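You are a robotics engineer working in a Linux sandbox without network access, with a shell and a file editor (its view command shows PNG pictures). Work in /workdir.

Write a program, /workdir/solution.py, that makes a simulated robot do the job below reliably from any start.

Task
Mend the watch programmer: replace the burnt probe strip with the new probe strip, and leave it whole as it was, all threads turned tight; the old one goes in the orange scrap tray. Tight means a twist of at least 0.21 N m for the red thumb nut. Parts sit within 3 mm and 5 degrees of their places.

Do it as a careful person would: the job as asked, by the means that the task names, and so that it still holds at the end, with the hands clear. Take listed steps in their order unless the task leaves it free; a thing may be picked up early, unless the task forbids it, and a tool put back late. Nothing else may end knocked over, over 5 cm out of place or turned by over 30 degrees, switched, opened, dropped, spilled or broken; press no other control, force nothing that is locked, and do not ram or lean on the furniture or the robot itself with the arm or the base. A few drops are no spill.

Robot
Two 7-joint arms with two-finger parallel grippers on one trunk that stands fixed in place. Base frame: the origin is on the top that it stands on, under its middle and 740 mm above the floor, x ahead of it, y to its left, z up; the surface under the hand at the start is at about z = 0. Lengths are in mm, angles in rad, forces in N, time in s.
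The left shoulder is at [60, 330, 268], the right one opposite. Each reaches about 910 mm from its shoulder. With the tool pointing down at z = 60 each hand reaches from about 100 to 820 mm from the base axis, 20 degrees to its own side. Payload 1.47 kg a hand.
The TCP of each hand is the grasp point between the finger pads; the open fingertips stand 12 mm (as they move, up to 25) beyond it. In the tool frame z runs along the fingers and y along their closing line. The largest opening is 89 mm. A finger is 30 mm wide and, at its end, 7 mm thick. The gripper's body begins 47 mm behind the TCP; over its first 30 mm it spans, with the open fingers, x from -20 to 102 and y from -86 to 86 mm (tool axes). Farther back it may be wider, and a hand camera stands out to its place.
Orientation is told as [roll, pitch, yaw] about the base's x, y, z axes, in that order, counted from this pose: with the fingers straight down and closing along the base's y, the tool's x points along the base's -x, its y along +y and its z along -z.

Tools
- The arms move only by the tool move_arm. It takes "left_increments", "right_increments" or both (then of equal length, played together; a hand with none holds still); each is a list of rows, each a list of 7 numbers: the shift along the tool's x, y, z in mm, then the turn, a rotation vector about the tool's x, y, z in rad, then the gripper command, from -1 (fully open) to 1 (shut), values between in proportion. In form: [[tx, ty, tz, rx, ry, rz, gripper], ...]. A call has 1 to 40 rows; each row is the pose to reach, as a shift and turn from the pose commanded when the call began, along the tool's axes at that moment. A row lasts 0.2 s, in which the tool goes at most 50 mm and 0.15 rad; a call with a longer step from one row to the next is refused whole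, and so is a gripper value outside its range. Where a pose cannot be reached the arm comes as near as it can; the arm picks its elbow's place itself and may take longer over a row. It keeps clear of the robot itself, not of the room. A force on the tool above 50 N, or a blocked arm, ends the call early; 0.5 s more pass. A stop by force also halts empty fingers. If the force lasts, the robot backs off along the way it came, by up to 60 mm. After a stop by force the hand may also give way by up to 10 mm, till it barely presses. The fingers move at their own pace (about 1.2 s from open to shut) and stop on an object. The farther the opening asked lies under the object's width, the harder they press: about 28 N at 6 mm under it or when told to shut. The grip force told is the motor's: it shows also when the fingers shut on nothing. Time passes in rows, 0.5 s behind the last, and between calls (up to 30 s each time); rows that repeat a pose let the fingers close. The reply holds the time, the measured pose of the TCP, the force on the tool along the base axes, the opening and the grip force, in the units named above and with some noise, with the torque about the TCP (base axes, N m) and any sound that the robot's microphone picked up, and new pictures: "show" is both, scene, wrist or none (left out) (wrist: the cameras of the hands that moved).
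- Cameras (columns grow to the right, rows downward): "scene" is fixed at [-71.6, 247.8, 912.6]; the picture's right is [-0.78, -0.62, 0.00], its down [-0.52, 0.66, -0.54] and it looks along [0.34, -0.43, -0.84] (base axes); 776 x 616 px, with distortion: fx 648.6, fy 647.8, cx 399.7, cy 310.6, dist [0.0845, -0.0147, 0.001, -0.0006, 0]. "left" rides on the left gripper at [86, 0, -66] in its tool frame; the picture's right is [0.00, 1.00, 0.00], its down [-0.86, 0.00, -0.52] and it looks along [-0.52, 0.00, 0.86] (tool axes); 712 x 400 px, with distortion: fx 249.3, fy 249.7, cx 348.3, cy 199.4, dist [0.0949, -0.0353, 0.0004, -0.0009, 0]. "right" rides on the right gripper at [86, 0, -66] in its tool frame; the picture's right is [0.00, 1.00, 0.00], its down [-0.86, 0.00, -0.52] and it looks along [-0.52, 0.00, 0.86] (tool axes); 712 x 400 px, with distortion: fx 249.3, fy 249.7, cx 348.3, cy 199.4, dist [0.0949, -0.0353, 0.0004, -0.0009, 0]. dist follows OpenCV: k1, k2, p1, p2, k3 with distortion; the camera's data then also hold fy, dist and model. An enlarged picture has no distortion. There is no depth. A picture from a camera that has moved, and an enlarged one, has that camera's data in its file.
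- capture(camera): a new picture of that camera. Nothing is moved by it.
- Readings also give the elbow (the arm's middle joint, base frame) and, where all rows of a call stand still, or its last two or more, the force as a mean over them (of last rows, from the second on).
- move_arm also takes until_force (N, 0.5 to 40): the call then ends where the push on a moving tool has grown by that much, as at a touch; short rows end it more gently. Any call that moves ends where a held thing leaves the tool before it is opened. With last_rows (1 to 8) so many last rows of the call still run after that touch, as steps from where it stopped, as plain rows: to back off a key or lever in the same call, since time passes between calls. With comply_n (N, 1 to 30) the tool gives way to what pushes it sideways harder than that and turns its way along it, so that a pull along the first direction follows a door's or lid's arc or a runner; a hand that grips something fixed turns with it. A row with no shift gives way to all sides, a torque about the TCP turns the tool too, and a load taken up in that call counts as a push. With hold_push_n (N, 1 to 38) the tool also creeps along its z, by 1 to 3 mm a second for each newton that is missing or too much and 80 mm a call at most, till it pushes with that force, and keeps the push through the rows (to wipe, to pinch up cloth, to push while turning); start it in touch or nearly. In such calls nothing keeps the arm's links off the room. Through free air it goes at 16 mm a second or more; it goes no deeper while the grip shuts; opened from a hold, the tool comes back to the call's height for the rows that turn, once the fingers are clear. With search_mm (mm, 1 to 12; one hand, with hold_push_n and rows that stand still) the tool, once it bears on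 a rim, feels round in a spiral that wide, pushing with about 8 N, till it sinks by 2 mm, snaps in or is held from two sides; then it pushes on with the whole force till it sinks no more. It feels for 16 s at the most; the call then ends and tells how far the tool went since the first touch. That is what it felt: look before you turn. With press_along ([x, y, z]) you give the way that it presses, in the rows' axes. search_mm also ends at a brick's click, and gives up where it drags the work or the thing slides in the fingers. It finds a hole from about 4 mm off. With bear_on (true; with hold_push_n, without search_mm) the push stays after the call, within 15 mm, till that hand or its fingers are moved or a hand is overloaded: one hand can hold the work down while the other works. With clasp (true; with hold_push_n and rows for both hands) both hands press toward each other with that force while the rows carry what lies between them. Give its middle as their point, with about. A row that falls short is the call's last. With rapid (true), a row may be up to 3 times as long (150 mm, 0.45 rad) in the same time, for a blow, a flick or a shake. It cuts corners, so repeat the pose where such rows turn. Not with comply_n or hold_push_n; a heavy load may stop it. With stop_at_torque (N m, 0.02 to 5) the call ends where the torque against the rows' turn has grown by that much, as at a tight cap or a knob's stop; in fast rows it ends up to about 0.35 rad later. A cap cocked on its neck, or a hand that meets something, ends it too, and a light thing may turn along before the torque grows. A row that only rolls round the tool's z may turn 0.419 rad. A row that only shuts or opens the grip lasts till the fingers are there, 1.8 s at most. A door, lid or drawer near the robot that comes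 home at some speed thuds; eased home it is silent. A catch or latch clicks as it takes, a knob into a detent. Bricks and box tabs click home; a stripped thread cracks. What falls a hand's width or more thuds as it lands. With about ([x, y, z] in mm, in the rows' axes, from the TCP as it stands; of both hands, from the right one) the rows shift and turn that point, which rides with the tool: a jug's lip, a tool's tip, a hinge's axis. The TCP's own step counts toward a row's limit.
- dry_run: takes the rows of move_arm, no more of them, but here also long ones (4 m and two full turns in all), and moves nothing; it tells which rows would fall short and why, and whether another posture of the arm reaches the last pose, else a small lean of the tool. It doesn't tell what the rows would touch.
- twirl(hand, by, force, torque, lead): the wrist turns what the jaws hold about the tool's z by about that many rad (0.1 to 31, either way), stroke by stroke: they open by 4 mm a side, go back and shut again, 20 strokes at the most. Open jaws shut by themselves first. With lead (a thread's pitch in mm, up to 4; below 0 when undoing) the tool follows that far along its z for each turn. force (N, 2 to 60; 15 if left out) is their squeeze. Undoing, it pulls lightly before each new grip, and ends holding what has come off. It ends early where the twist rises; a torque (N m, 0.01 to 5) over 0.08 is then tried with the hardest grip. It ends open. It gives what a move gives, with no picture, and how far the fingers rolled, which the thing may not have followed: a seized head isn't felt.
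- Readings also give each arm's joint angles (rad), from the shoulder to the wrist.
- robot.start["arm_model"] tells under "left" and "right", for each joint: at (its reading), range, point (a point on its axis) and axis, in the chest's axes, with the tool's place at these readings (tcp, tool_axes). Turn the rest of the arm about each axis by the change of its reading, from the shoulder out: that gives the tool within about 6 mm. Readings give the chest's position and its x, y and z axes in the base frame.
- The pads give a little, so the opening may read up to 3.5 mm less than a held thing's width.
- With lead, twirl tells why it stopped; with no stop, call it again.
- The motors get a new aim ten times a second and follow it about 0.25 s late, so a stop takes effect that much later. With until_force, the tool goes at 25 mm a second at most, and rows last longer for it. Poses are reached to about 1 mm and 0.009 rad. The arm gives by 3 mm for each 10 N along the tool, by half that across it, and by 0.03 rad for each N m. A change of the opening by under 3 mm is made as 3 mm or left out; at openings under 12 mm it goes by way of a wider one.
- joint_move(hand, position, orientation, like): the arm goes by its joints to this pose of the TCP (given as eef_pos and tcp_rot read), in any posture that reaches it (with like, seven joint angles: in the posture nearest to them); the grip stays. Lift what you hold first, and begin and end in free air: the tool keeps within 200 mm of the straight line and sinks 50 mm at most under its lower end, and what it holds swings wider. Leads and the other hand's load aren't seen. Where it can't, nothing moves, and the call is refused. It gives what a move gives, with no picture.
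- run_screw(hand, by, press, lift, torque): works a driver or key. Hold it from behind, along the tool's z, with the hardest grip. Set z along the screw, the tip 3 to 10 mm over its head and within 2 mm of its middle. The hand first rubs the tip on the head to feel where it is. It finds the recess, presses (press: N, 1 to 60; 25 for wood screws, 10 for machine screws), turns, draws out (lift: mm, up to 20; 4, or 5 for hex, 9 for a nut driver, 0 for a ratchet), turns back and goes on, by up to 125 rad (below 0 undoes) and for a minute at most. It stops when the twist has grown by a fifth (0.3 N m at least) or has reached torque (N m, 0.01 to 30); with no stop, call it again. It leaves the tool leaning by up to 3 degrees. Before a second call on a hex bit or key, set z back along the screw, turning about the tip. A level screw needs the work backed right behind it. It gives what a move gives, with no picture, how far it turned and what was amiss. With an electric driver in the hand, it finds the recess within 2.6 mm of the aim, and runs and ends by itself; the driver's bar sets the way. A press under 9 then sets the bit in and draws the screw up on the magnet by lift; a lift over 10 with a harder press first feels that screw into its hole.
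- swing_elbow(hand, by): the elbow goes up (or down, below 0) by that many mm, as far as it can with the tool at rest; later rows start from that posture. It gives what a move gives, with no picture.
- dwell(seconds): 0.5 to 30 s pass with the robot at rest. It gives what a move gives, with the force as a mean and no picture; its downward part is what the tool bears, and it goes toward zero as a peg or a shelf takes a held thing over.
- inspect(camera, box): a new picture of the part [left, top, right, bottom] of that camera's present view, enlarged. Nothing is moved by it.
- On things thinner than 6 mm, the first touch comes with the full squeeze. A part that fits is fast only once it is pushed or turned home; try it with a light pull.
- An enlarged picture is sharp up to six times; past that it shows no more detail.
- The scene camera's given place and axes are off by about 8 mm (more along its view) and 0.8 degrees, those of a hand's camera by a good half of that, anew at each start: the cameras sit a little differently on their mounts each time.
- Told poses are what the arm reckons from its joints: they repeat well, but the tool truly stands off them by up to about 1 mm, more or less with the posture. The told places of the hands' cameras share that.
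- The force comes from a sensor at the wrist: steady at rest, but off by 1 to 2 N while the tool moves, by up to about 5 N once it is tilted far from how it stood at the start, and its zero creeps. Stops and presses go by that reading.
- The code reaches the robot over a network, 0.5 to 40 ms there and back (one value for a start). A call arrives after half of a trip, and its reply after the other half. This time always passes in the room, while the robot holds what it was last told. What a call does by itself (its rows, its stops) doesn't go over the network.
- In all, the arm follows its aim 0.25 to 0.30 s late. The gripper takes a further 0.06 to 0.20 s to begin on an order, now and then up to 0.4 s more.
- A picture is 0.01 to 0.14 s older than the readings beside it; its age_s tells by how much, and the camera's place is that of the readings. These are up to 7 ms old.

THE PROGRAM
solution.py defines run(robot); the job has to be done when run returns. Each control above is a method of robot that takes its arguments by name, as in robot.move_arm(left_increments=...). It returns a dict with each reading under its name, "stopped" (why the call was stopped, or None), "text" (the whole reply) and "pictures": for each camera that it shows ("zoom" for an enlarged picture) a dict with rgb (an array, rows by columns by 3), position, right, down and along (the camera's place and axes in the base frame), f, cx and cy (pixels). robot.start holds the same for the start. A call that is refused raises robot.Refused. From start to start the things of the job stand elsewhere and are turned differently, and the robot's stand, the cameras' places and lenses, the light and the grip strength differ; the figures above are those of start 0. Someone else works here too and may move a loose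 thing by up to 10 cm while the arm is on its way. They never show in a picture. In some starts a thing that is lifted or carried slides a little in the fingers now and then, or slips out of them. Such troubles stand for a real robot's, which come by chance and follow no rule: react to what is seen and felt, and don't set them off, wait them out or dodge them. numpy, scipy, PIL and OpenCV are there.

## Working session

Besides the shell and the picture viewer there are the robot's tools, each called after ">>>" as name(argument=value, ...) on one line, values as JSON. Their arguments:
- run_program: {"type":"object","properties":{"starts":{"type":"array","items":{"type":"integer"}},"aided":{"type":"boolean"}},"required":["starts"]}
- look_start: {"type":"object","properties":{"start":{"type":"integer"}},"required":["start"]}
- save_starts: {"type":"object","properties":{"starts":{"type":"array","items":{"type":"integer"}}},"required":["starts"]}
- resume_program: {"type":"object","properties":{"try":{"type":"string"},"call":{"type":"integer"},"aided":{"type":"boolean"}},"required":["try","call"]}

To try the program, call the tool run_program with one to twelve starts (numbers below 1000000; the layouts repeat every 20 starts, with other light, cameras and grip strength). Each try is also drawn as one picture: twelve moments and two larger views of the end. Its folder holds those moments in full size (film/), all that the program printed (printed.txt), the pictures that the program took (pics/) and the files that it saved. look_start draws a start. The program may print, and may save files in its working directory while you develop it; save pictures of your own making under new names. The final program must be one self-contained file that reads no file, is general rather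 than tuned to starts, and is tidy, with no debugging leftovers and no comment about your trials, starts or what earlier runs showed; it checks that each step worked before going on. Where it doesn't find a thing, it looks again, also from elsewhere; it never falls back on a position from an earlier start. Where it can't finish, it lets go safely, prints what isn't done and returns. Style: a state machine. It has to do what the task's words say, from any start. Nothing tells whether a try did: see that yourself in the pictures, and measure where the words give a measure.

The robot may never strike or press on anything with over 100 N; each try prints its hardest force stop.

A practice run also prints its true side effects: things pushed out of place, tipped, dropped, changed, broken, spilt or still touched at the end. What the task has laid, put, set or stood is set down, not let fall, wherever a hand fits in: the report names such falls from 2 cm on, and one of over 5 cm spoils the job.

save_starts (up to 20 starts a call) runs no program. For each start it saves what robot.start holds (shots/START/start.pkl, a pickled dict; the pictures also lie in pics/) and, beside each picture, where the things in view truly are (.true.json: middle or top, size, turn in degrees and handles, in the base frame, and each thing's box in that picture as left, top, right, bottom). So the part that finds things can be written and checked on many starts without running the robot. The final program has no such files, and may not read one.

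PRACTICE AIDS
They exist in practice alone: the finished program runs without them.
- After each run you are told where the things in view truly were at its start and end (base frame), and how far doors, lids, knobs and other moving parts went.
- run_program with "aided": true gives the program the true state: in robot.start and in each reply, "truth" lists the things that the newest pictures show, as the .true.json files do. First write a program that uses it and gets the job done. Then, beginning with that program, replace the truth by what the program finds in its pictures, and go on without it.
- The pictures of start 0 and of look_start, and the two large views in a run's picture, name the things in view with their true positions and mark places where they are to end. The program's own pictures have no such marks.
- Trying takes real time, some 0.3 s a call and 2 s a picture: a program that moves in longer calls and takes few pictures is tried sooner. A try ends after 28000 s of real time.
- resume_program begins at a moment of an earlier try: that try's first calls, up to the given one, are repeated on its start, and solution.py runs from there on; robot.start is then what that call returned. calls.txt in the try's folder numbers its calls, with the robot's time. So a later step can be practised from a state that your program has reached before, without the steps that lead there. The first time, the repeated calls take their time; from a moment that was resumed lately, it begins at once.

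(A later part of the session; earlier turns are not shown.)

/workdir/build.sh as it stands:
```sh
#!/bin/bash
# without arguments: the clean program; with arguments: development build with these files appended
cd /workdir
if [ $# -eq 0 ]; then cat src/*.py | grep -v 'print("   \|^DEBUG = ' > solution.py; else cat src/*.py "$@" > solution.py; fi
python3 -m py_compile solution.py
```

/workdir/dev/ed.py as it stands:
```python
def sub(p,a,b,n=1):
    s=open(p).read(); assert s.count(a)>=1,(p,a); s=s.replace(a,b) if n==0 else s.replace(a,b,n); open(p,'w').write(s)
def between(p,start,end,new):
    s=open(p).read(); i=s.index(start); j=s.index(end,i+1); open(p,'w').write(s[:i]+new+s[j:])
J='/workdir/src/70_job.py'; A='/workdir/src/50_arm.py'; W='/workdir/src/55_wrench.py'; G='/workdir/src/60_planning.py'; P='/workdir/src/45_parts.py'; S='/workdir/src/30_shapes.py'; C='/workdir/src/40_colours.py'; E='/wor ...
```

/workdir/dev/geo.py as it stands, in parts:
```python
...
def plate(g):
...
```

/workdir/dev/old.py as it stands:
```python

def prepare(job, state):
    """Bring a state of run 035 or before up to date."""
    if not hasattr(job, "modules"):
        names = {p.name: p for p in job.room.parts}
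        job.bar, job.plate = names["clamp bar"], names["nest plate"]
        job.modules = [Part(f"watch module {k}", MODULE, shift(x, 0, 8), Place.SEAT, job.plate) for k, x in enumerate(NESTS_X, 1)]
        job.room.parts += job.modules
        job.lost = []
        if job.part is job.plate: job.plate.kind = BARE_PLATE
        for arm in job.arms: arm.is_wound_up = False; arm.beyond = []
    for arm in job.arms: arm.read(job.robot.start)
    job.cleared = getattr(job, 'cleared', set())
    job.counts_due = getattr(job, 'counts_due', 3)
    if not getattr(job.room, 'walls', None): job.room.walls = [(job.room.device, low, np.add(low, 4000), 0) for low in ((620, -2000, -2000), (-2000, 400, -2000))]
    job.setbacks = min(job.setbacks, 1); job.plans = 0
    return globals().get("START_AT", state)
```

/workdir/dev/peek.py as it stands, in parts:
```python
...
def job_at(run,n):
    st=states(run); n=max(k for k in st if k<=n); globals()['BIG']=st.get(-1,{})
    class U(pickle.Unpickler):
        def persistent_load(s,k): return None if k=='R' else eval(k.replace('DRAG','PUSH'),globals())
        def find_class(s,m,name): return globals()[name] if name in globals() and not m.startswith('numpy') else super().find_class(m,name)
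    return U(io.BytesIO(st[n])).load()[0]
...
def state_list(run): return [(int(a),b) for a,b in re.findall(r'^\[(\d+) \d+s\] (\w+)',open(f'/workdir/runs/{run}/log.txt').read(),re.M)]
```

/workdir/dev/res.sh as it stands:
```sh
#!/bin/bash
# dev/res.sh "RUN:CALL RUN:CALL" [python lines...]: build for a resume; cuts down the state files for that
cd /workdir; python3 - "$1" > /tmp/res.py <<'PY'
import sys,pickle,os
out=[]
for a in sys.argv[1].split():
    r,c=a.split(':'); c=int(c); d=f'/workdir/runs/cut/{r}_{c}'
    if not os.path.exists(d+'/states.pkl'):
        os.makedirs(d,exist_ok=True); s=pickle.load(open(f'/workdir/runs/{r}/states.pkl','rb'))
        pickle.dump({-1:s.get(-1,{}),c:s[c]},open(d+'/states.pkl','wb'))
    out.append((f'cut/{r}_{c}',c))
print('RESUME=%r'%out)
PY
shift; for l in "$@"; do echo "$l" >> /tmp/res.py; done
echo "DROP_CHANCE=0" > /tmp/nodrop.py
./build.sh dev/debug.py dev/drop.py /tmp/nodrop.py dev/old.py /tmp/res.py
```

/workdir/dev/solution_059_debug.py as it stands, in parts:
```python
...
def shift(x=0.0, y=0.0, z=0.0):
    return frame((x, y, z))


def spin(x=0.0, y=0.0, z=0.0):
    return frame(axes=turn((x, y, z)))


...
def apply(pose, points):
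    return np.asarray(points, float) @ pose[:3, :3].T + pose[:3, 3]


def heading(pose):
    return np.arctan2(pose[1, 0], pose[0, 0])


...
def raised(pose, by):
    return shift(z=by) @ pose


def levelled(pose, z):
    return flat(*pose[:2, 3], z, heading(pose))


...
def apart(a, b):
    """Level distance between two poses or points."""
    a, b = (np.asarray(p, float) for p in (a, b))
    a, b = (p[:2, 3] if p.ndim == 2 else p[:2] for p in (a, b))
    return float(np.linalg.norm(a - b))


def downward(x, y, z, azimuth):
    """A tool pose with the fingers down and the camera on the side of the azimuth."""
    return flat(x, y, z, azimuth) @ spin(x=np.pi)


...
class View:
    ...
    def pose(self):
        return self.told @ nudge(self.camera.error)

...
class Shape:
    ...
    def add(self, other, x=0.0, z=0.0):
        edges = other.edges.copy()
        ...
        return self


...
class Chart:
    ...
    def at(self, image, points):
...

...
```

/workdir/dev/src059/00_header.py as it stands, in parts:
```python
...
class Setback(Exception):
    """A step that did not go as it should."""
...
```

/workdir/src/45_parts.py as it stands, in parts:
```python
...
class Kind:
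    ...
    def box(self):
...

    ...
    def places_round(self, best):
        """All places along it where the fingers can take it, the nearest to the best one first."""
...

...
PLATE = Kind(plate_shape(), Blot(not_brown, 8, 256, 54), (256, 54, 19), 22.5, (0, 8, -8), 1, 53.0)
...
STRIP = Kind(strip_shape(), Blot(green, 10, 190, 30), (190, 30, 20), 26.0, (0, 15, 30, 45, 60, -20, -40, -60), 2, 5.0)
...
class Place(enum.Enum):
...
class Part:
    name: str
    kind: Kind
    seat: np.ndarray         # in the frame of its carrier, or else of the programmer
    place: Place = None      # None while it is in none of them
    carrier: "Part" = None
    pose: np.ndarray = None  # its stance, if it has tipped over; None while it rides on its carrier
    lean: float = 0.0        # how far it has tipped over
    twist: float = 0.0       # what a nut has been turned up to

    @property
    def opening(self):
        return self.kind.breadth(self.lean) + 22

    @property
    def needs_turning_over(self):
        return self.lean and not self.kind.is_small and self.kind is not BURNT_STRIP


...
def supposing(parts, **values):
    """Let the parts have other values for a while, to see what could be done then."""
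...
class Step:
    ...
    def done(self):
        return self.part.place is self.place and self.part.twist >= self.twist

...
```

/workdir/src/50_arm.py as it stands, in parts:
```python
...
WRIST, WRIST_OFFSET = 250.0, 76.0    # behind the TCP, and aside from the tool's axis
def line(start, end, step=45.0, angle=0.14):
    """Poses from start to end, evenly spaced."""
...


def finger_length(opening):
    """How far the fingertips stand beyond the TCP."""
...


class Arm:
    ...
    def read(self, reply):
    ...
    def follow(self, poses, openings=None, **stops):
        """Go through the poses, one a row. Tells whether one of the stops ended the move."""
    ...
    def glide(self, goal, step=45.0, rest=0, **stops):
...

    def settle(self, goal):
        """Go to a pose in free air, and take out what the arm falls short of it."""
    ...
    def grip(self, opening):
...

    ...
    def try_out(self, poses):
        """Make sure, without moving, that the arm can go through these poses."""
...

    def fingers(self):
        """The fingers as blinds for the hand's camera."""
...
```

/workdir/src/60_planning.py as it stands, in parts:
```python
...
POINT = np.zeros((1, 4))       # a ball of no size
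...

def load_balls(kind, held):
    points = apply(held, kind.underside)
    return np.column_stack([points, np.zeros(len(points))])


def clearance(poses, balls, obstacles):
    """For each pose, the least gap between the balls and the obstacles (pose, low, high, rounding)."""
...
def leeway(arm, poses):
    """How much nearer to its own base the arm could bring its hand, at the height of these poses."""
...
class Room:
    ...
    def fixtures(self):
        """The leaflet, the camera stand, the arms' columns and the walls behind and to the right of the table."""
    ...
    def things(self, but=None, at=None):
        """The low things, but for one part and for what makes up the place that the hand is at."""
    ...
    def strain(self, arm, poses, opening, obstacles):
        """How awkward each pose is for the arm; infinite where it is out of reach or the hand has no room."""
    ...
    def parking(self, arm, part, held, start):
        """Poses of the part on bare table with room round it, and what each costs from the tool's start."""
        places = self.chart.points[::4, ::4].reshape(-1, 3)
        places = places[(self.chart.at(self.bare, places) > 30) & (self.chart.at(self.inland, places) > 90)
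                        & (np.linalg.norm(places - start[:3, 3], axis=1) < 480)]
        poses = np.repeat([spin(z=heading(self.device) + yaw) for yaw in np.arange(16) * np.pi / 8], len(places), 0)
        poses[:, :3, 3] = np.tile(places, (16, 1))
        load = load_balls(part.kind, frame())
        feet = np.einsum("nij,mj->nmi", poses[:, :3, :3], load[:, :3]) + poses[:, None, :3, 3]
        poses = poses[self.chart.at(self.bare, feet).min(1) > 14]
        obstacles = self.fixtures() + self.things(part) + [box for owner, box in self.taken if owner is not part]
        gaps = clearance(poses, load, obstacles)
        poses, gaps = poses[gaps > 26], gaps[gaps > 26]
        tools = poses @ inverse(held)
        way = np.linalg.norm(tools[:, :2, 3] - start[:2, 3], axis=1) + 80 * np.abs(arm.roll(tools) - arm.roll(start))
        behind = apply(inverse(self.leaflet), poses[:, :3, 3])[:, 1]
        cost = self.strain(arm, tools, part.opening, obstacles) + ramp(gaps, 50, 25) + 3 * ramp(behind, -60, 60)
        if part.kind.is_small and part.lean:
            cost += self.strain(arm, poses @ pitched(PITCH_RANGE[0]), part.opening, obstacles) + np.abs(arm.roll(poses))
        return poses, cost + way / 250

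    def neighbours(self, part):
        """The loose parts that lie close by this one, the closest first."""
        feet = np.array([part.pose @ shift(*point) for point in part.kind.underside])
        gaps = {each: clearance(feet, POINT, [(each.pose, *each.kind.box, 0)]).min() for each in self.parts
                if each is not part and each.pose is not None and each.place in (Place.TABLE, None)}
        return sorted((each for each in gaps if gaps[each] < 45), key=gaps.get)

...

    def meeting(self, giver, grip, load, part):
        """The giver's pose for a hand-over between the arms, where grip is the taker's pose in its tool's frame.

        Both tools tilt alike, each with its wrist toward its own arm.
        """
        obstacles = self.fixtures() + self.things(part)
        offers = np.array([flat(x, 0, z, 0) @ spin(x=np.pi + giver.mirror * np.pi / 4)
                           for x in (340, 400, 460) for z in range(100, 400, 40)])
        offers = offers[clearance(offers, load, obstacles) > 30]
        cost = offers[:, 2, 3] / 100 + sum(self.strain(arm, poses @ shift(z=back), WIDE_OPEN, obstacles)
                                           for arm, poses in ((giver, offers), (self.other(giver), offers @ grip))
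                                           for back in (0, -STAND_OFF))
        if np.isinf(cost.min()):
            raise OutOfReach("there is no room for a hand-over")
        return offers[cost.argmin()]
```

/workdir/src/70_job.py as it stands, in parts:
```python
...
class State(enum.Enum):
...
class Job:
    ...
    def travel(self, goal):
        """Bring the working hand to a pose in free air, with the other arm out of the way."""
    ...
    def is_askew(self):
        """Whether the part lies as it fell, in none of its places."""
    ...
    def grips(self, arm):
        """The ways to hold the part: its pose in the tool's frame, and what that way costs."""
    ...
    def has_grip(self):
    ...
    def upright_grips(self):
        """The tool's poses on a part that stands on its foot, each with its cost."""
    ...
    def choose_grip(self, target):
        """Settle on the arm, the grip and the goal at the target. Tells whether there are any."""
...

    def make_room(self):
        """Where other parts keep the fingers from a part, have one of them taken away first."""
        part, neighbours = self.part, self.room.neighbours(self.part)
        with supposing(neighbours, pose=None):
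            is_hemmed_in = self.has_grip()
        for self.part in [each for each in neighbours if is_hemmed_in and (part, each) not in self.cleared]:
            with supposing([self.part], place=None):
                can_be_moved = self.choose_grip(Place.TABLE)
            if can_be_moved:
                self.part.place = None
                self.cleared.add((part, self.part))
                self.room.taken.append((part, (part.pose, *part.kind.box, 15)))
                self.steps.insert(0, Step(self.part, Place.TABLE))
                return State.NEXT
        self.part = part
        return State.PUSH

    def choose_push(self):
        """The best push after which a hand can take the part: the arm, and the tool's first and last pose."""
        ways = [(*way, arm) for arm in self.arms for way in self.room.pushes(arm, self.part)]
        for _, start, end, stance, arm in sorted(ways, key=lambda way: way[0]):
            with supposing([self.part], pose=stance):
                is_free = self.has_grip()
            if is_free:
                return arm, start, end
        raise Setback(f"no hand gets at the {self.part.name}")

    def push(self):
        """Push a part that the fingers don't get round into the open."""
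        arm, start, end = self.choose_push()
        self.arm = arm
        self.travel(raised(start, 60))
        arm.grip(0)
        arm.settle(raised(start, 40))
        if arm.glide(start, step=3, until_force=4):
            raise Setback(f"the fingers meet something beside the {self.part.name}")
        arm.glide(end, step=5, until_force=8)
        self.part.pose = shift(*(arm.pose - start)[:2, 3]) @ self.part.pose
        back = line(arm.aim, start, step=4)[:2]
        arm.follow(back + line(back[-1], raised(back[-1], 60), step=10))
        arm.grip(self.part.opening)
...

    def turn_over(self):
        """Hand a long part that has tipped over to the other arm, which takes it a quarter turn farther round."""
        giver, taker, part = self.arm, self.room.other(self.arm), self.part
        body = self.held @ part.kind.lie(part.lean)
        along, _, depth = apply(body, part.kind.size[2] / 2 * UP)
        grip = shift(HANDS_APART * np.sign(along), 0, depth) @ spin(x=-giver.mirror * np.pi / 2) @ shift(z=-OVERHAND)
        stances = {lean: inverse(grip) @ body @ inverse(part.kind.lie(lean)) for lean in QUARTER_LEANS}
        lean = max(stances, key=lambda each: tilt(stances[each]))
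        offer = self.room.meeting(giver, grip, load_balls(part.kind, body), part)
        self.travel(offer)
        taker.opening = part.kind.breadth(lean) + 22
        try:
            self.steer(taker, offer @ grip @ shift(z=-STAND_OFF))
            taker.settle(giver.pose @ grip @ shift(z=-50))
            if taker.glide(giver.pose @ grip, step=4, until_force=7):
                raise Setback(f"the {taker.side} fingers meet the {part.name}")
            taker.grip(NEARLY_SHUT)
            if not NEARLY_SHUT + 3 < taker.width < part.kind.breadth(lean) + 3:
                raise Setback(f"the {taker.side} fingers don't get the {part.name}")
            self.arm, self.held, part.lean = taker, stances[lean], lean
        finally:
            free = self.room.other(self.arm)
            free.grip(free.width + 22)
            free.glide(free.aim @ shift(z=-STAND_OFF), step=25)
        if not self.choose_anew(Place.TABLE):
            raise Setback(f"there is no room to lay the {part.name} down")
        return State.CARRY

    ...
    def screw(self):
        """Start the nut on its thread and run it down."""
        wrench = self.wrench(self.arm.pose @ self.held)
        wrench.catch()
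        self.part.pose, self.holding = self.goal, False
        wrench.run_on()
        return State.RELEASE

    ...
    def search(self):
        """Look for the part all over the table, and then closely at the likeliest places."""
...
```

>>> resume_program(try="060_start150", call=248)

```text
start 150: the program ran to its end; ended at 652 s after 131 calls; force stops 0; side effects: none; picture: runs/061_start150/film.png
truly, at the start (base frame, mm): new probe strip middle [229.0, 327.0, 10.0], turned 146.0 degrees; nest plate middle [230.0, -55.0, 53.0], turned -90.0 degrees; clamp bar middle [230.0, -55.0, 75.0], turned -90.0 degrees; blue watch module middle [230.0, 20.0, 60.0], turned -90.0 degrees; blue watch module middle [230.0, -30.0, 60.0], turned -90.0 degrees; blue watch module middle [230.0, -80.0, 60.0], turned -90.0 degrees; blue watch module middle [230.0, -130.0, 60.0], turned -90.0 degrees; red thumb nut middle [230.0, 60.0, 93.0], turned -90.0 degrees; red thumb nut middle [230.0, -170.0, 93.0], turned -90.0 degrees; orange scrap tray top [280.0, -375.0, 4.0], turned -90.0 degrees; leaflet middle [497.0, -102.0, 133.0], turned -94.0 degrees; orange scrap tray middle [280.0, -375.0, 17.0], turned -90.0 degrees
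truly, at the end (base frame, mm): nest plate middle [230.0, -54.0, 53.0], turned -90.0 degrees; clamp bar middle [230.0, -54.0, 75.0], turned -90.0 degrees; blue watch module middle [230.0, 21.0, 61.0], turned -90.0 degrees; blue watch module middle [230.0, -29.0, 61.0], turned -90.0 degrees; blue watch module middle [230.0, -79.0, 61.0], turned -90.0 degrees; blue watch module middle [230.0, -130.0, 61.0], turned -90.0 degrees; red thumb nut middle [370.0, 248.0, 10.0], turned -127.0 degrees; red thumb nut middle [127.0, -105.0, 10.0], turned 163.0 degrees; burnt probe strip middle [278.0, -374.0, 14.0], turned -90.0 degrees; orange scrap tray top [280.0, -375.0, 4.0], turned -90.0 degrees; leaflet middle [497.0, -102.0, 133.0], turned -94.0 degrees; orange scrap tray middle [280.0, -375.0, 17.0], turned -90.0 degrees
SUMMARY exam True TABLE lean 0.0 tilt 0.00 [369. 408.   9.] None
SUMMARY calls 379 clock 652 MB 220 left ['left thumb nut in its seat']
```

```bash
cd /workdir && cat > dev/tmoved.py <<'E'
"""Offline: shift the wanted part at random, and see whether planning finds a way."""
exec(open('/workdir/dev/peek.py').read())
import time,os,collections
rng=np.random.default_rng(int(sys.argv[1])); runs={}
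for r in sorted(glob.glob('/workdir/runs/05[239]_start*')+glob.glob('/workdir/runs/060_start*')):
    if '150' not in r and '129' not in r: runs[int(r.split('start')[1])%20]=os.path.basename(r)
tally=collections.Counter()
for lay,run in sorted(runs.items())[int(sys.argv[1])%2::2]:
    seen=set()
    for n,s in state_list(run):
        if s!='SIGHT': continue
        job=job_at(run,n); p=job.part
        if p.place is not Place.TABLE or p.name in seen or p.carrier: continue
        seen.add(p.name); job.cleared=set(); home=p.pose; room=job.room
        for k in range(14 if p.kind is STRIP else 6):
            a,d=rng.uniform(0,2*np.pi),rng.uniform(40,100)
            p.pose=shift(d*np.cos(a),d*np.sin(a))@home
            feet=np.array([p.pose@shift(*q)@shift(z=3) for q in p.kind.underside])
            if clearance(feet,POINT,room.fixtures()+room.things(p)).min()<4 or room.chart.at(room.inland,feet[:,:3,3]).min()<5: continue
            if job.has_grip(): r='grip'
            else:
                j2=job_at(run,n); j2.cleared=set(); j2.part.pose=p.pose
                r=j2.make_room().name
                if r=='PUSH':
                    try: j2.choose_push()
                    except Setback: r='DEAD'; print(lay,p.name,home[:2,3].round(),p.pose[:2,3].round(),round(np.degrees(heading(home))),'reach',[round(apart(p.pose,a.base)) for a in job.arms],[e.name for e in room.neighbours(p)],flush=True)
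            tally[p.name.split()[-1],r]+=1
print(sorted(tally.items()))
E
(python3 dev/tmoved.py 0 > /tmp/a0.txt 2>&1 &); python3 dev/tmoved.py 1 > /tmp/a1.txt 2>&1; sleep 10; cat /tmp/a0.txt /tmp/a1.txt
```

```text
0 right thumb nut [ 144. -568.] [ 120. -491.] 177 reach [823, 172] []
0 right thumb nut [ 144. -568.] [  78. -637.] 177 reach [967, 308] []
0 right thumb nut [ 144. -568.] [  53. -532.] 177 reach [862, 202] []
2 new probe strip [200. 244.] [114. 228.] 169 reach [115, 561] ['nest plate']
4 new probe strip [252. 384.] [304. 336.] 4 reach [244, 709] ['clamp bar']
4 new probe strip [252. 384.] [328. 346.] 4 reach [268, 727] ['clamp bar']
4 clamp bar [321. 296.] [394. 287.] 0 reach [337, 702] []
4 clamp bar [321. 296.] [395. 286.] 0 reach [338, 701] []
4 right thumb nut [ 130. -104.] [  80. -103.] -92 reach [433, 228] []
6 left thumb nut [192. 168.] [169. 251.] -67 reach [135, 591] []
8 clamp bar [160.  88.] [91. 44.] -91 reach [288, 375] []
8 right thumb nut [ 162. -119.] [ 110. -185.] -89 reach [517, 153] []
10 new probe strip [228. 328.] [175. 371.] 146 reach [122, 710] ['clamp bar']
10 new probe strip [228. 328.] [171. 357.] 146 reach [114, 695] []
10 right thumb nut [ 112. -121.] [  24. -139.] -90 reach [470, 194] []
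10 right thumb nut [ 112. -121.] [  44. -115.] -90 reach [446, 215] []
10 right thumb nut [ 112. -121.] [  91. -209.] -90 reach [540, 124] []
10 right thumb nut [ 112. -121.] [  85. -177.] -90 reach [508, 155] []
10 right thumb nut [ 112. -121.] [  47. -155.] -90 reach [485, 175] []
12 right thumb nut [ 256. -480.] [ 177. -446.] -3 reach [784, 165] []
14 new probe strip [112.  68.] [48. 97.] 109 reach [233, 427] []
14 new probe strip [112.  68.] [104.  20.] 109 reach [313, 353] []
14 new probe strip [112.  68.] [51. 89.] 109 reach [241, 419] []
14 new probe strip [112.  68.] [79. 23.] 109 reach [308, 353] []
14 new probe strip [112.  68.] [78.  2.] 109 reach [328, 333] []
14 clamp bar [ 417. -552.] [ 359. -502.] -90 reach [884, 345] []
14 clamp bar [ 417. -552.] [ 376. -621.] -90 reach [1002, 429] []
16 nest plate [160.  89.] [93. 78.] -90 reach [254, 409] []
18 new probe strip [212. 300.] [179. 254.] 45 reach [141, 596] ['nest plate']
18 new probe strip [212. 300.] [160. 300.] 45 reach [105, 638] []
18 new probe strip [212. 300.] [142. 271.] 45 reach [101, 607] []
18 clamp bar [ 235. -254.] [ 171. -261.] -90 reach [601, 131] []
18 clamp bar [ 235. -254.] [ 299. -263.] -90 reach [639, 249] []
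18 right thumb nut [ 271. -456.] [ 303. -501.] -157 reach [866, 297] []
18 right thumb nut [ 271. -456.] [ 275. -546.] -157 reach [903, 305] []
18 right thumb nut [ 271. -456.] [ 262. -546.] -157 reach [899, 296] []
[(('bar', 'DEAD'), 7), (('bar', 'PUSH'), 5), (('bar', 'grip'), 33), (('nut', 'DEAD'), 15), (('nut', 'PUSH'), 3), (('nut', 'grip'), 74), (('plate', 'DEAD'), 1), (('plate', 'PUSH'), 3), (('plate', 'grip'), 31), (('strip', 'DEAD'), 13), (('strip', 'NEXT'), 1), (('strip', 'grip'), 34)]
1 nest plate [ 113. -121.] [  71. -110.] -112 reach [440, 220] []
1 clamp bar [401. -73.] [ 354. -103.] -90 reach [524, 371] []
1 left thumb nut [160. 104.] [110.  38.] -83 reach [296, 371] []
1 right thumb nut [ 209. -519.] [ 242. -611.] -154 reach [959, 335] []
3 new probe strip [168. 140.] [107. 197.] 4 reach [141, 529] []
3 clamp bar [ 112. -121.] [ 66. -75.] -113 reach [405, 255] []
3 right thumb nut [ 145. -567.] [  58. -570.] -111 reach [900, 240] []
3 right thumb nut [ 145. -567.] [ 121. -484.] -111 reach [817, 166] []
5 new probe strip [268. 276.] [192. 339.] 131 reach [132, 682] []
5 new probe strip [268. 276.] [192. 335.] 131 reach [132, 678] []
5 clamp bar [144.  89.] [86. 65.] -89 reach [266, 396] []
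5 right thumb nut [ 240. -520.] [ 206. -586.] -177 reach [927, 294] []
7 clamp bar [161. -86.] [204. -40.] -90 reach [397, 324] []
7 clamp bar [161. -86.] [112.  -8.] -90 reach [342, 326] []
7 right thumb nut [ 193. -551.] [ 143. -482.] -134 reach [816, 173] []
9 clamp bar [ 399. -120.] [383. -27.] -90 reach [481, 443] ['left thumb nut']
9 clamp bar [ 399. -120.] [431. -58.] -90 reach [537, 460] []
9 right thumb nut [ 194. -551.] [ 135. -496.] -155 reach [830, 183] []
11 new probe strip [188. 208.] [110. 219.] 161 reach [122, 552] []
11 clamp bar [399.  25.] [374.  91.] -45 reach [394, 525] []
11 clamp bar [399.  25.] [388.  89.] -45 reach [407, 532] []
11 left thumb nut [159. -88.] [ 72. -73.] -23 reach [403, 258] []
13 right thumb nut [ 302. -728.] [ 245. -768.] -8 reach [1113, 475] []
15 new probe strip [212. 192.] [167. 278.] 71 reach [120, 617] []
15 new probe strip [212. 192.] [188. 266.] 71 reach [143, 610] []
15 clamp bar [143. -87.] [ 91. -41.] -90 reach [372, 291] []
15 clamp bar [143. -87.] [ 192. -110.] -90 reach [460, 256] []
15 clamp bar [143. -87.] [ 207. -158.] -90 reach [510, 226] []
15 right thumb nut [ 401. -615.] [ 381. -664.] -64 reach [1045, 463] []
17 new probe strip [188. 244.] [146. 243.] 79 reach [122, 580] ['nest plate']
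17 new probe strip [188. 244.] [206. 298.] 79 reach [149, 645] ['clamp bar']
17 new probe strip [188. 244.] [203. 319.] 79 reach [143, 664] ['clamp bar']
17 new probe strip [188. 244.] [122. 232.] 79 reach [117, 565] ['nest plate']
17 nest plate [176. -24.] [234.  17.] -90 reach [358, 388] ['right thumb nut']
17 nest plate [176. -24.] [229.  24.] -90 reach [349, 392] ['right thumb nut']
19 new probe strip [220. 272.] [169. 296.] 120 reach [114, 635] []
19 new probe strip [220. 272.] [169. 295.] 120 reach [114, 634] []
19 new probe strip [220. 272.] [165. 355.] 120 reach [108, 693] []
19 new probe strip [220. 272.] [187. 348.] 120 reach [128, 690] []
19 new probe strip [220. 272.] [190. 323.] 120 reach [130, 666] []
19 left thumb nut [160. 119.] [86. 99.] -42 reach [233, 429] []
19 left thumb nut [160. 119.] [99. 61.] -42 reach [272, 392] []
[(('bar', 'DEAD'), 12), (('bar', 'PUSH'), 5), (('bar', 'grip'), 17), (('nut', 'DEAD'), 12), (('nut', 'PUSH'), 1), (('nut', 'grip'), 80), (('plate', 'DEAD'), 3), (('plate', 'PUSH'), 7), (('plate', 'grip'), 32), (('strip', 'DEAD'), 15), (('strip', 'NEXT'), 2), (('strip', 'grip'), 62)]
```

```bash
cd /workdir && python3 - <<'E'
import glob,re
import numpy as np
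n=0
for f in sorted(glob.glob('runs/0[3-6]*_start*/log.txt')):
    L=open(f).read().split('\n')
    if L and L[0].startswith('resumed'): continue
    n+=1
    for i,l in enumerate(L):
        if "no longer under" in l or "isn't where it was" in l or 'MOVED' in l:
            last=[x for x in L[max(0,i-8):i] if x.startswith('   fit')]
            nxt=[x for x in L[i:i+120] if x.startswith('   way')]
            g=lambda x: re.findall(r'\[(.*?)\]',x)[-1]
            print(f[5:17],l[11:75],'|',g(last[-2]) if len(last)>1 else '', '->', g(nxt[0]) if nxt else '')
    for i,l in enumerate(L):
        m=re.search(r'\] SIGHT (\w+ \w+)',l)
        if m and i+3<len(L):
            j=i+1; fits=[]
            while j<len(L) and L[j].startswith('   '): fits.append(L[j]); j+=1
            fits=[x for x in fits if x.startswith('   fit')]
            if len(fits)==2 and j<len(L) and 'SIGHT' in L[j]:
                a,b=[np.array(re.findall(r'\[(.*?)\]',x)[-1].split(),float) for x in fits]
                if np.linalg.norm(a-b)>25: print(f[5:17],'sight',m.group(1),a,b)
print(n)
E
```

```text
031_start3/l GRASP: the clamp bar is no longer under the hand |  229.8 -205.5   66.  -> 
035_start4/l GRASP: the clamp bar is no longer under the hand | 319.  296.6   0.  -> 340.52 292.63   7.76
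035_start6/l  426 orange scrap tray [280.0, -375.0, 17.0] [170.0, -456.0, 18. |  -> 
035_start6/l  431 orange scrap tray [169.0, -456.0, 17.0] [236.0, -500.0, 17. |  -> 
035_start6/l  433 orange scrap tray [236.0, -500.0, 17.0] [247.0, -502.0, 36. |  -> 
035_start6/l  437 orange scrap tray [248.0, -502.0, 37.0] [238.0, -501.0, 17. |  -> 
035_start7/l SIGHT: the new probe strip isn't where it was |  387.  -464.2   28.  ->  331.35 -473.6     4.85
038_start21/ GRASP: the clamp bar is no longer under the hand | 400.1 -71.5   0.  -> 
052_start115 SIGHT: the right thumb nut isn't where it was |  185.9 -533.7   -0.  ->  127.59 -552.17   -1.31
052_start115 SIGHT: the right thumb nut isn't where it was |  129.6 -551.2   -0.  ->  127.09 -550.67   -1.25
052_start115 sight right thumb [ 185.9 -533.7   -0. ] [ 122.2 -558.4    0. ]
052_start116 SIGHT: the right thumb nut isn't where it was |  185.2 -523.8    0.  ->  126.25 -480.22    0.61
052_start116 sight right thumb [ 185.2 -523.8    0. ] [ 140.3 -484.3   -0. ]
053_start122 SIGHT: the left thumb nut isn't where it was | 379.3 -19.1  83.5 -> 379.51 210.72  83.91
053_start122 SIGHT: the right thumb nut isn't where it was | 378.7 210.8  82.8 -> 379.82 -19.49  83.37
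053_start122 SIGHT: the right thumb nut isn't where it was | 379.8 -19.5  83.4 -> 379.87 -19.54  83.45
053_start122 SIGHT: the right thumb nut isn't where it was | 379.9 -19.5  83.4 -> 379.58 -19.39  83.54
053_start122 SIGHT: the right thumb nut isn't where it was | 379.6 -19.4  83.5 -> 379.8  -19.5   83.56
053_start122 SIGHT: the right thumb nut isn't where it was | 379.8 -19.5  83.6 -> 379.58 -19.42  83.38
053_start122 SIGHT: the right thumb nut isn't where it was | 379.6 -19.4  83.4 -> 379.96 -19.61  83.62
053_start122 SIGHT: the right thumb nut isn't where it was | 380.  -19.6  83.6 -> 380.1  -19.79  83.64
053_start122 SIGHT: the right thumb nut isn't where it was | 380.1 -19.8  83.6 -> 
053_start122 sight right thumb [ 608.4 -344.3    0. ] [ 594.2 -386.6   -0. ]
053_start125 SIGHT: the right thumb nut isn't where it was |  252.5 -494.7   -0.  ->  247.53 -500.51   -2.07
053_start125 SIGHT: the right thumb nut isn't where it was |  247.4 -501.8   -0.  ->  247.03 -500.01   -2.07
053_start125 SIGHT: the right thumb nut isn't where it was |  247.5 -502.    -0.  ->  247.03 -500.01   -2.07
053_start125 SIGHT: the right thumb nut isn't where it was |  249.7 -501.     0.  ->  247.03 -500.01    0.43
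053_start125 SIGHT: the right thumb nut isn't where it was |  247.9 -501.5   -0.  ->  246.53 -500.01   -1.31
053_start125 SIGHT: the right thumb nut isn't where it was |  252.4 -494.9    0.  ->  246.53 -500.01   -1.31
053_start125 SIGHT: the right thumb nut isn't where it was |  248.1 -501.8   -0.  ->  247.53 -500.01   -2.07
053_start125 SIGHT: the right thumb nut isn't where it was |  252.  -495.1   -0.  -> 
053_start126 GRASP: the clamp bar is no longer under the hand | 350.9 106.1   0.  -> 327.18 152.81   0.57
059_start132 GRASP: the new probe strip is no longer under the hand | 344.4  94.4   0.  -> 381.93  42.77   1.23
059_start136 GRASP: the clamp bar is no longer under the hand | 319.9 280.9  -0.  -> 378.35 241.33   0.9 
059_start143 sight right thumb [ 140.7 -570.2   -0. ] [ 163.3 -518.    -0. ]
060_start150 GRASP: the new probe strip is no longer under the hand | 227.7 327.3  -0.  -> 227.32 381.93   2.02
99
```

```bash
cd /workdir && grep -v "   fit 0.[0-5]" runs/052_start116/log.txt | grep -B4 -A40 "isn't where it was" | cut -c1-170 | head -70; sed -n 1,107p src/10_frames.py
```

```text
   fit 0.92 [-0.4 -0.2 -0.1] [  0   0 -48] at [280.3 -39.6  83.9]
   off [[-0.4, -0.2, -0.1], [-0.4, -0.2, -0.1]]
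Done: left thumb nut in its seat.
[366 660s] SIGHT right thumb nut right tool [-0.  0.] roll 1.5 -> SEAT [ 281. -270.] -23 roll 1.8
Setback in SIGHT: the right thumb nut isn't where it was
[371 671s] RECOVER  
[373 673s] FIND  
   fit 0.88 [-0.1 -0.2 -0.4] [  8 -21 -57] at [ 126.3 -480.2    0.6]
   way 1461 1.0 [ 126.25 -480.22    0.61] -55 0.02 0
   way 1477 0.8 [ 126.25 -480.22   -2.25] -60 0.0 0.6
[390 721s] SIGHT right thumb nut right tool [4. 0.] roll 0.1 -> TABLE [ 128. -504.] -67 roll 0.0
[391 732s] PICK_UP  
[396 738s] LIFT  
   hold d [0. 0. 0.] [0 0 0]
[397 739s] CARRY  
   hold d [0. 0. 0.] [0 0 0]
[398 742s] LOWER  
   down [-0.6  0.1  1.4] [ 0.6 -0.4 -0.4] [ 0.05  0.05 -0.01]
[402 748s] RELEASE  
[404 751s] FIND  
   way 1273 0.8 [ 188.   -614.5    -2.25] 140 0.0 0.6
[412 770s] SIGHT right thumb nut right tool [4. 0.] roll -2.7 -> TABLE [ 176. -600.] -67 roll -0.0
[414 787s] PICK_UP  
[421 794s] LIFT  
   hold d [0. 0. 0.] [0 0 0]
[422 796s] CARRY  
   hold d [0. 0. 0.] [0 0 0]
[423 800s] LOWER  
   down [-0.4 -0.2 -1. ] [ 0.7 -0.7 -0.3] [ 0.06  0.08 -0.04]
[427 806s] RELEASE  
[429 809s] FIND  
   fit 0.92 [0.1 0.5 0. ] [  -4   -4 -136] at [ 178.1 -597.5    0. ]
   way 1356 1.0 [ 178.11 -597.47    0.04] -8 0.01 0
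[437 824s] SIGHT right thumb nut right tool [ 0. -0.] roll 1.7 -> SEAT [ 281. -270.] -100 roll 1.8
   fit 0.96 [ 0.4 -0.5  0. ] [   0    0 -445] at [ 177.8 -596.9    0. ]
   fit 0.96 [-0.7 -1.6  0. ] [   0    0 -571] at [ 177.8 -596.9    0. ]
[439 831s] SIGHT right thumb nut right tool [ 0. -0.] roll 1.7 -> SEAT [ 281. -270.] -126 roll 1.8
   fit 0.97 [ 0.1 -0.  -0. ] [0 0 1] at [ 177.8 -596.8   -0. ]
   fit 0.97 [-1. -1.  0.] [   0    0 -571] at [ 177.8 -596.8    0. ]
[441 833s] GRASP  
   fit 1.00 [-0.2 -0.1 -0. ] [  0   0 -13] at [ 178.  -596.9   -0. ]
   fit 1.00 [ 0.2 -0.6  0. ] [  0   0 -24] at [ 177.9 -596.1    0. ]
   seen 0.99 [ 0.13  0.38 -0.41]
[450 841s] LIFT  
   fit 1.00 [ 0.1  0.3 -0.2] [ -2   1 -18] at [ 177.2 -596.5   10.8]


# ---------------------------------------------------------------- frames

UP = np.array([0.0, 0.0, 1.0])
TOOL_AT_ZERO = np.diag([-1.0, 1.0, -1.0])


def wrap(angle):
    return (angle + np.pi) % (2 * np.pi) - np.pi


def turn(rotvec):
    return Rotation.from_rotvec(np.array(rotvec, float)).as_matrix()


def rotvec(matrix):
    return Rotation.from_matrix(matrix).as_rotvec()


def frame(position=(0, 0, 0), axes=None):
    pose = np.eye(4)
    pose[:3, 3] = position
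    if axes is not None:
        pose[:3, :3] = axes
    return pose


def shift(x=0.0, y=0.0, z=0.0):
    return frame((x, y, z))


def spin(x=0.0, y=0.0, z=0.0):
    return frame(axes=turn((x, y, z)))


def flat(x, y, z, yaw):
    return frame((x, y, z), turn((0, 0, yaw)))


def nudge(six):
    """The pose of a shift and a rotation vector."""
    return frame(six[:3], turn(six[3:]))


def inverse(pose):
    return frame(-pose[:3, :3].T @ pose[:3, 3], pose[:3, :3].T)


def apply(pose, points):
    return np.asarray(points, float) @ pose[:3, :3].T + pose[:3, 3]


def heading(pose):
    return np.arctan2(pose[1, 0], pose[0, 0])


def at_height(pose, z):
    return frame((pose[0, 3], pose[1, 3], z), pose[:3, :3])


def raised(pose, by):
    return shift(z=by) @ pose


def levelled(pose, z):
    return flat(*pose[:2, 3], z, heading(pose))


def facing_like(pose, other):
    """The pose, turned end for end if that brings its heading nearer to the other's."""
    return pose @ spin(z=np.pi * (abs(wrap(heading(pose) - heading(other))) > np.pi / 2))


def tilt(pose):
    return float(np.arccos(np.clip(pose[2, 2], -1, 1)))


def apart(a, b):
    """Level distance between two poses or points."""
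    a, b = (np.asarray(p, float) for p in (a, b))
    a, b = (p[:2, 3] if p.ndim == 2 else p[:2] for p in (a, b))
    return float(np.linalg.norm(a - b))


def downward(x, y, z, azimuth):
    """A tool pose with the fingers down and the camera on the side of the azimuth."""
    return flat(x, y, z, azimuth) @ spin(x=np.pi)


def grown(boxes, margin):
    """Boxes (pose, low, high), larger by the margin on all sides."""
    return [(pose, np.subtract(low, margin), np.add(high, margin)) for pose, low, high, *_ in boxes]


def hollow(pose, low, high, thickness):
    """The four walls of a box that stands about its pose."""
    walls = [((low[0], high[1] - thickness, 0), high), ((high[0] - thickness, low[1], 0), high)]
    return [(pose @ spin(z=side), *wall, 0) for side in (0, np.pi) for wall in walls]


def is_within(points, boxes):
    inside = np.zeros(points.shape[:-1], bool)
    for pose, low, high, *_ in boxes:
        local = apply(inverse(pose), points)
        inside |= np.all((local > low) & (local < high), -1)
    return inside
```

```bash
cd /workdir && python3 - <<'E'
exec(open('dev/ed.py').read())
sub(G,'''def load_balls(kind, held):''','''def erect(pose):
    """The pose with the fingers down, above the low things, from which the tool swings over a leaning pose."""
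    return downward(*(pose @ shift(z=-WRIST))[:2, 3], 170, heading(pose))


def pushers():
    """The poses of a shut hand that pushes along x with its fingertips just over the origin, and their costs."""
    leans = [(0, 0)] + list(itertools.product((0.25, 0.5), np.arange(8) * np.pi / 4))
    corners = [(x, y, 0) for x in (-15, 15) for y in (-7, 7)]
    poses, costs = [], []
    for (lean, toward), roll, aside in itertools.product(leans, np.arange(4) * np.pi / 2, (0, 7, -7, 14, -14)):
        tip = spin(-lean * np.sin(toward), lean * np.cos(toward)) @ downward(0, 0, 0, roll)
        poses.append(shift(0, aside, 5 - apply(tip, corners)[:, 2].min()) @ tip @ shift(z=-finger_length(0)))
        costs.append(4 * lean + abs(aside) / 4)
    return np.array(poses), np.array(costs)


def load_balls(kind, held):''')
between(G,'    def neighbours(self, part):','    def meeting(','''    def neighbours(self, part, within):
        """The loose parts that lie close by this one, the closest first."""
        feet = np.array([part.pose @ shift(*point) for point in part.kind.underside])
        gaps = {each: clearance(feet, POINT, [(each.pose, *each.kind.box, 0)]).min() for each in self.parts
                if each is not part and each.pose is not None and each.place in (Place.TABLE, None)}
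        return sorted((each for each in gaps if gaps[each] < within), key=gaps.get)

    def pushes(self, arm, part):
        """The ways to push a part into the open: what each costs, the tool's first and last pose, and the part's."""
        kind, stance, breadth = part.kind, part.pose, part.kind.breadth(part.lean)
        things, (hands, extras) = self.fixtures() + self.things(part, Place.TRAY), pushers()
        beside = [box for box in things if apply(box[0], box[2])[2] > stance[2, 3] + 4 or box[1][2] < 0]
        feet = np.array([stance @ shift(x, y * breadth / kind.size[1], 5) for x, y, _ in kind.underside])
        for direction in np.linspace(0, 2 * np.pi, 12 if kind.is_small else 4, endpoint=False):
            along, depth = heading(stance) + direction, breadth if abs(np.sin(direction)) > 0.7 else kind.size[0]
            starts = levelled(stance @ spin(z=direction) @ shift(-depth / 2 - 26), stance[2, 3]) @ hands
            shoves = np.array([shift(far * np.cos(along), far * np.sin(along)) for far in range(0, 200, 25)])
            gaps = np.array([np.minimum(clearance(shove @ feet, POINT, beside), 40) for shove in shoves])
            is_free = ((gaps.min(1) > min(gaps[0].min() - 3, 8))
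                       & (self.chart.at(self.inland, (shoves @ stance)[:, :3, 3]) > 20))
            costs = self.strain(arm, np.array([erect(start) for start in starts]), 0, things)
            for k, shove in enumerate(shoves):
                if k and not is_free[k - 1]:
                    break
                tools = shove @ starts
                costs = np.where(leeway(arm, tools) > 25, np.maximum(costs, self.strain(arm, tools, 0, things)), np.inf)
                best = (costs + extras).argmin()
                if k > 1 and np.isfinite(costs[best]):
                    cost = costs[best] + extras[best] + k / 2 - gaps[k - 1].mean() / 2
                    yield cost, starts[best], tools[best], shoves[k - 1] @ stance

''')
between(J,'    def make_room(self):','    def turn_over(self):','''    def make_room(self):
        """Where no hand gets a grip on a part, have a neighbour taken out of the way, or push the part into the open."""
        part, room = self.part, self.room
        with supposing(room.neighbours(part, 45), pose=None):
            is_hemmed_in = self.has_grip()
        if is_hemmed_in or not self.best_push():
            for self.part in [each for each in room.neighbours(part, 110) if (part, each) not in self.cleared]:
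                if self.choose_grip(Place.TABLE):
                    self.cleared.add((part, self.part))
                    room.taken.append((part, (part.pose, *part.kind.box, 50)))
                    self.steps.insert(0, Step(self.part, Place.TABLE, since=self.part.pose))
                    return State.NEXT
        self.part = part
        return State.PUSH

    def best_push(self):
        """The best push after which a hand can take the part: the arm, and the tool's first and last pose; or None."""
        ways = [(*way, arm) for arm in self.arms for way in self.room.pushes(arm, self.part)]
        for _, start, end, stance, arm in sorted(ways, key=lambda way: way[0]):
            with supposing([self.part], pose=stance):
                if self.has_grip():
                    return arm, start, end
        return None

    def push(self):
        """Push the part into the open with the shut fingers. The hand may lean, to get behind it."""
        if not (way := self.best_push()):
            raise Setback(f"no hand gets at the {self.part.name}")
        self.arm, start, end = way
        arm = self.arm
        self.travel(erect(start))
        arm.try_out([raised(start, 110), start, end])
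        arm.grip(0)
        arm.glide(raised(start, 110), step=25)
        arm.settle(raised(start, 30))
        is_stopped = arm.glide(start, step=3, until_force=4)
        if not is_stopped:
            arm.glide(end, step=5, until_force=8)
            self.part.pose = shift(*(arm.pose - start)[:2, 3]) @ self.part.pose
            arm.follow(line(arm.aim, start, step=4)[:2])
        arm.glide(raised(arm.aim, 110), step=10)
        arm.glide(erect(arm.aim), step=25)
        arm.grip(self.part.opening)
        if is_stopped:
            arm.beyond.append(start)
            raise Setback(f"the fingers meet something beside the {self.part.name}")
        return State.FIND

''')
E
grep -n "grips(\|upright_grips\|is_askew" src/70_job.py; cat src/00_header.py
```

```text
291:    def is_askew(self):
311:    def grips(self, arm):
317:        ways = self.tipped_grips(arm) if self.part.lean else self.upright_grips()
325:        return any(np.isfinite(cost) for arm in self.arms for _, cost in self.grips(arm))
327:    def upright_grips(self):
330:        places = kind.places_round(0) if self.is_askew() and not kind.is_small else kind.grip_places
334:    def tipped_grips(self, arm):
380:                 for arm in self.arms for held, cost in self.grips(arm) if np.isfinite(cost)]
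387:        target = Place.TABLE if self.is_askew() and self.steps[0].place is Place.SEAT else self.steps[0].place
460:        if self.is_askew():
"""Mend the watch programmer: swap the burnt probe strip for the new one and build it up again.

Lengths are in mm, angles in rad, forces in N. Poses are 4 x 4 matrices in the base frame. A thing's own
frame lies in the middle of its foot, with x along its length.
"""

import contextlib
import enum
import itertools
from dataclasses import dataclass, replace

import cv2
import numpy as np
from scipy import ndimage
from scipy.spatial.transform import Rotation

PIXEL_MIDDLE = 0.5
MOUNT_DOUBT = np.array([6, 6, 10, 0.01, 0.01, 0.01])
WIDE_OPEN = 89.0


class Setback(Exception):
    """A step that did not go as it should."""


class Slipped(Setback):
    """The held thing has left the fingers."""


class OutOfReach(Setback):
    """The arm falls short of a pose, or something is in its way."""
```

```bash
cd /workdir && python3 - <<'E'
exec(open('dev/ed.py').read())
sub(J,'''                    self.steps.insert(0, Step(self.part, Place.TABLE, since=self.part.pose))
''','''                    self.part.is_in_the_way = True
                    self.steps.insert(0, Step(self.part, Place.TABLE))
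''')
sub(P,'''    twist: float = 0.0       # what a nut has been turned up to
''','''    twist: float = 0.0       # what a nut has been turned up to
    is_in_the_way: bool = False
''')
sub(P,'return self.part.place is self.place and self.part.twist >= self.twist','return self.part.place is self.place and self.part.twist >= self.twist and not self.part.is_in_the_way')
sub(J,'''        self.part.pose, self.holding = self.goal, False
        arm.grip(self.part.opening)
''','''        self.part.pose, self.part.is_in_the_way, self.holding = self.goal, False, False
        arm.grip(self.part.opening)
''')
sub(J,'''    def grips(self, arm):
        """The ways to hold the part: its pose in the tool's frame, and what that way costs."""''','''    def grips(self, arm, target):
        """The ways to hold the part on its way to the target: its pose in the tool's frame, and what that costs."""''')
sub(J,'self.upright_grips()','self.upright_grips(target)')
sub(J,'for _, cost in self.grips(arm))','for _, cost in self.grips(arm, Place.TABLE))')
sub(J,'for held, cost in self.grips(arm) if','for held, cost in self.grips(arm, target) if')
sub(J,'''    def upright_grips(self):
        """The tool's poses on a part that stands on its foot, each with its cost."""
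        kind = self.part.kind
        places = kind.places_round(0) if self.is_askew() and not kind.is_small else kind.grip_places
''','''    def upright_grips(self, target):
        """The tool's poses on a part that stands on its foot, each with its cost.

        To get it out of a tight spot, a long part may be taken far from its middle; but not the loaded plate.
        """
        kind, places = self.part.kind, self.part.kind.grip_places
        if not kind.is_small and (self.is_askew() or self.part.place is target):
            places = [x for x in kind.places_round(0) if kind is not PLATE or abs(x) <= 40]
''')
sub(G,'''        return poses, cost + way / 250''','''        elif not part.lean and abs(held[0, 3]) > 16:    # next time it is to be taken by its middle
            middles = [poses @ downward(0, 0, part.kind.grip_height, side) for side in (0, np.pi)]
            cost += np.min([self.strain(arm, each, part.opening, obstacles) for each in middles], 0)
        return poses, cost + way / 250''')
E
python3 dev/lint.py; sed -i 's/if job.has_grip(): r=.grip./if job.has_grip(): r="grip" if job.choose_grip(Place.SEAT) else "regrip" if job.choose_grip(Place.TABLE) else "NOWAY"/; s/try: j2.choose_push()/if not j2.best_push():/; s/except Setback: r=.DEAD./    r="DEAD"/' dev/tmoved.py; sed -i 's/rng.uniform(40,100)/rng.uniform(45,100)/; s/range(14 if p.kind is STRIP else 6)/range(10 if p.kind is STRIP else 5)/' dev/tmoved.py
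(python3 dev/tmoved.py 0 > /tmp/a0.txt 2>&1 &); time python3 dev/tmoved.py 1 > /tmp/a1.txt 2>&1; sleep 20; cat /tmp/a0.txt /tmp/a1.txt
```

```text
Traceback (most recent call last):
  File "/workdir/dev/tmoved.py", line 26, in <module>
    r="DEAD"; print(lay,p.name,home[:2,3].round(),p.pose[:2,3].round(),round(np.degrees(heading(home))),'reach',[round(apart(p.pose,a.base)) for a in job.arms],[e.name for e in room.neighbours(p)],flush=True)
                                                                                                                                                                                 ~~~~~~~~~~~~~~~^^^
TypeError: Room.neighbours() missing 1 required positional argument: 'within'
Traceback (most recent call last):
  File "/workdir/dev/tmoved.py", line 26, in <module>
    r="DEAD"; print(lay,p.name,home[:2,3].round(),p.pose[:2,3].round(),round(np.degrees(heading(home))),'reach',[round(apart(p.pose,a.base)) for a in job.arms],[e.name for e in room.neighbours(p)],flush=True)
                                                                                                                                                                                 ~~~~~~~~~~~~~~~^^^
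TypeError: Room.neighbours() missing 1 required positional argument: 'within'
real	0m19.196s
user	0m18.827s
sys	0m0.091s
```

```bash
cd /workdir && sed -i 's/room.neighbours(p)/room.neighbours(p,110)/' dev/tmoved.py
(python3 dev/tmoved.py 0 > /tmp/a0.txt 2>&1 &); time python3 dev/tmoved.py 1 > /tmp/a1.txt 2>&1; sleep 20; cat /tmp/a0.txt /tmp/a1.txt
```

```text
4 right thumb nut [ 130. -104.] [ 74. -21.] -92 reach [352, 309] []
[(('bar', 'NEXT'), 1), (('bar', 'PUSH'), 4), (('bar', 'grip'), 24), (('bar', 'regrip'), 2), (('nut', 'DEAD'), 1), (('nut', 'PUSH'), 20), (('nut', 'grip'), 55), (('plate', 'NEXT'), 3), (('plate', 'PUSH'), 4), (('plate', 'grip'), 20), (('plate', 'regrip'), 1), (('strip', 'NEXT'), 4), (('strip', 'PUSH'), 11), (('strip', 'grip'), 19)]
5 new probe strip [268. 276.] [354. 260.] 131 reach [302, 660] ['nest plate']
11 clamp bar [399.  25.] [398. -27.] -45 reach [492, 453] []
[(('bar', 'DEAD'), 1), (('bar', 'PUSH'), 3), (('bar', 'grip'), 15), (('bar', 'regrip'), 6), (('nut', 'PUSH'), 21), (('nut', 'grip'), 61), (('plate', 'NEXT'), 1), (('plate', 'PUSH'), 5), (('plate', 'grip'), 24), (('plate', 'regrip'), 2), (('strip', 'DEAD'), 1), (('strip', 'PUSH'), 9), (('strip', 'grip'), 48)]
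real	1m25.608s
user	1m24.792s
sys	0m0.252s
```

```bash
cd /workdir && dev/res.sh "060_start150:279 052_start116:373" 'STOP = lambda job, state: state is State.ENTER' && tail -3 solution.py
```

```text
    return globals().get("START_AT", state)
RESUME=[('cut/060_start150_279', 279), ('cut/052_start116_373', 373)]
STOP = lambda job, state: state is State.ENTER
```

>>> resume_program(try="060_start150", call=279)

```text
start 150: the program ran to its end; ended at 709 s after 72 calls; force stops 1, the hardest at 50 N; side effects: pg strip is still touched; picture: runs/062_start150/film.png
truly, at the start (base frame, mm): new probe strip middle [229.0, 327.0, 10.0], turned 146.0 degrees; nest plate middle [230.0, -55.0, 53.0], turned -90.0 degrees; clamp bar middle [230.0, -55.0, 75.0], turned -90.0 degrees; blue watch module middle [230.0, 20.0, 60.0], turned -90.0 degrees; blue watch module middle [230.0, -30.0, 60.0], turned -90.0 degrees; blue watch module middle [230.0, -80.0, 60.0], turned -90.0 degrees; blue watch module middle [230.0, -130.0, 60.0], turned -90.0 degrees; red thumb nut middle [230.0, 60.0, 93.0], turned -90.0 degrees; red thumb nut middle [230.0, -170.0, 93.0], turned -90.0 degrees; orange scrap tray top [280.0, -375.0, 4.0], turned -90.0 degrees; leaflet middle [497.0, -102.0, 133.0], turned -94.0 degrees; orange scrap tray middle [280.0, -375.0, 17.0], turned -90.0 degrees
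truly, at the end (base frame, mm): new probe strip middle [230.0, -55.0, 64.0], turned 90.0 degrees; nest plate middle [257.0, 183.0, 6.0], turned -22.0 degrees; clamp bar middle [370.0, 424.0, 9.0], turned -45.0 degrees; blue watch module middle [233.0, 192.0, 14.0], turned -22.0 degrees; blue watch module middle [279.0, 173.0, 14.0], turned -22.0 degrees; blue watch module middle [326.0, 154.0, 14.0], turned -22.0 degrees; red thumb nut middle [370.0, 248.0, 10.0], turned -127.0 degrees; red thumb nut middle [127.0, -105.0, 10.0], turned 163.0 degrees; burnt probe strip middle [278.0, -374.0, 14.0], turned -90.0 degrees; orange scrap tray top [280.0, -375.0, 4.0], turned -90.0 degrees; leaflet middle [497.0, -102.0, 133.0], turned -94.0 degrees; orange scrap tray middle [280.0, -375.0, 17.0], turned -90.0 degrees
SUMMARY exam True TABLE lean 0.0 tilt 0.00 [200. 399.  10.] None
SUMMARY calls 351 clock 709 MB 222 left ['new probe strip in its seat']
```

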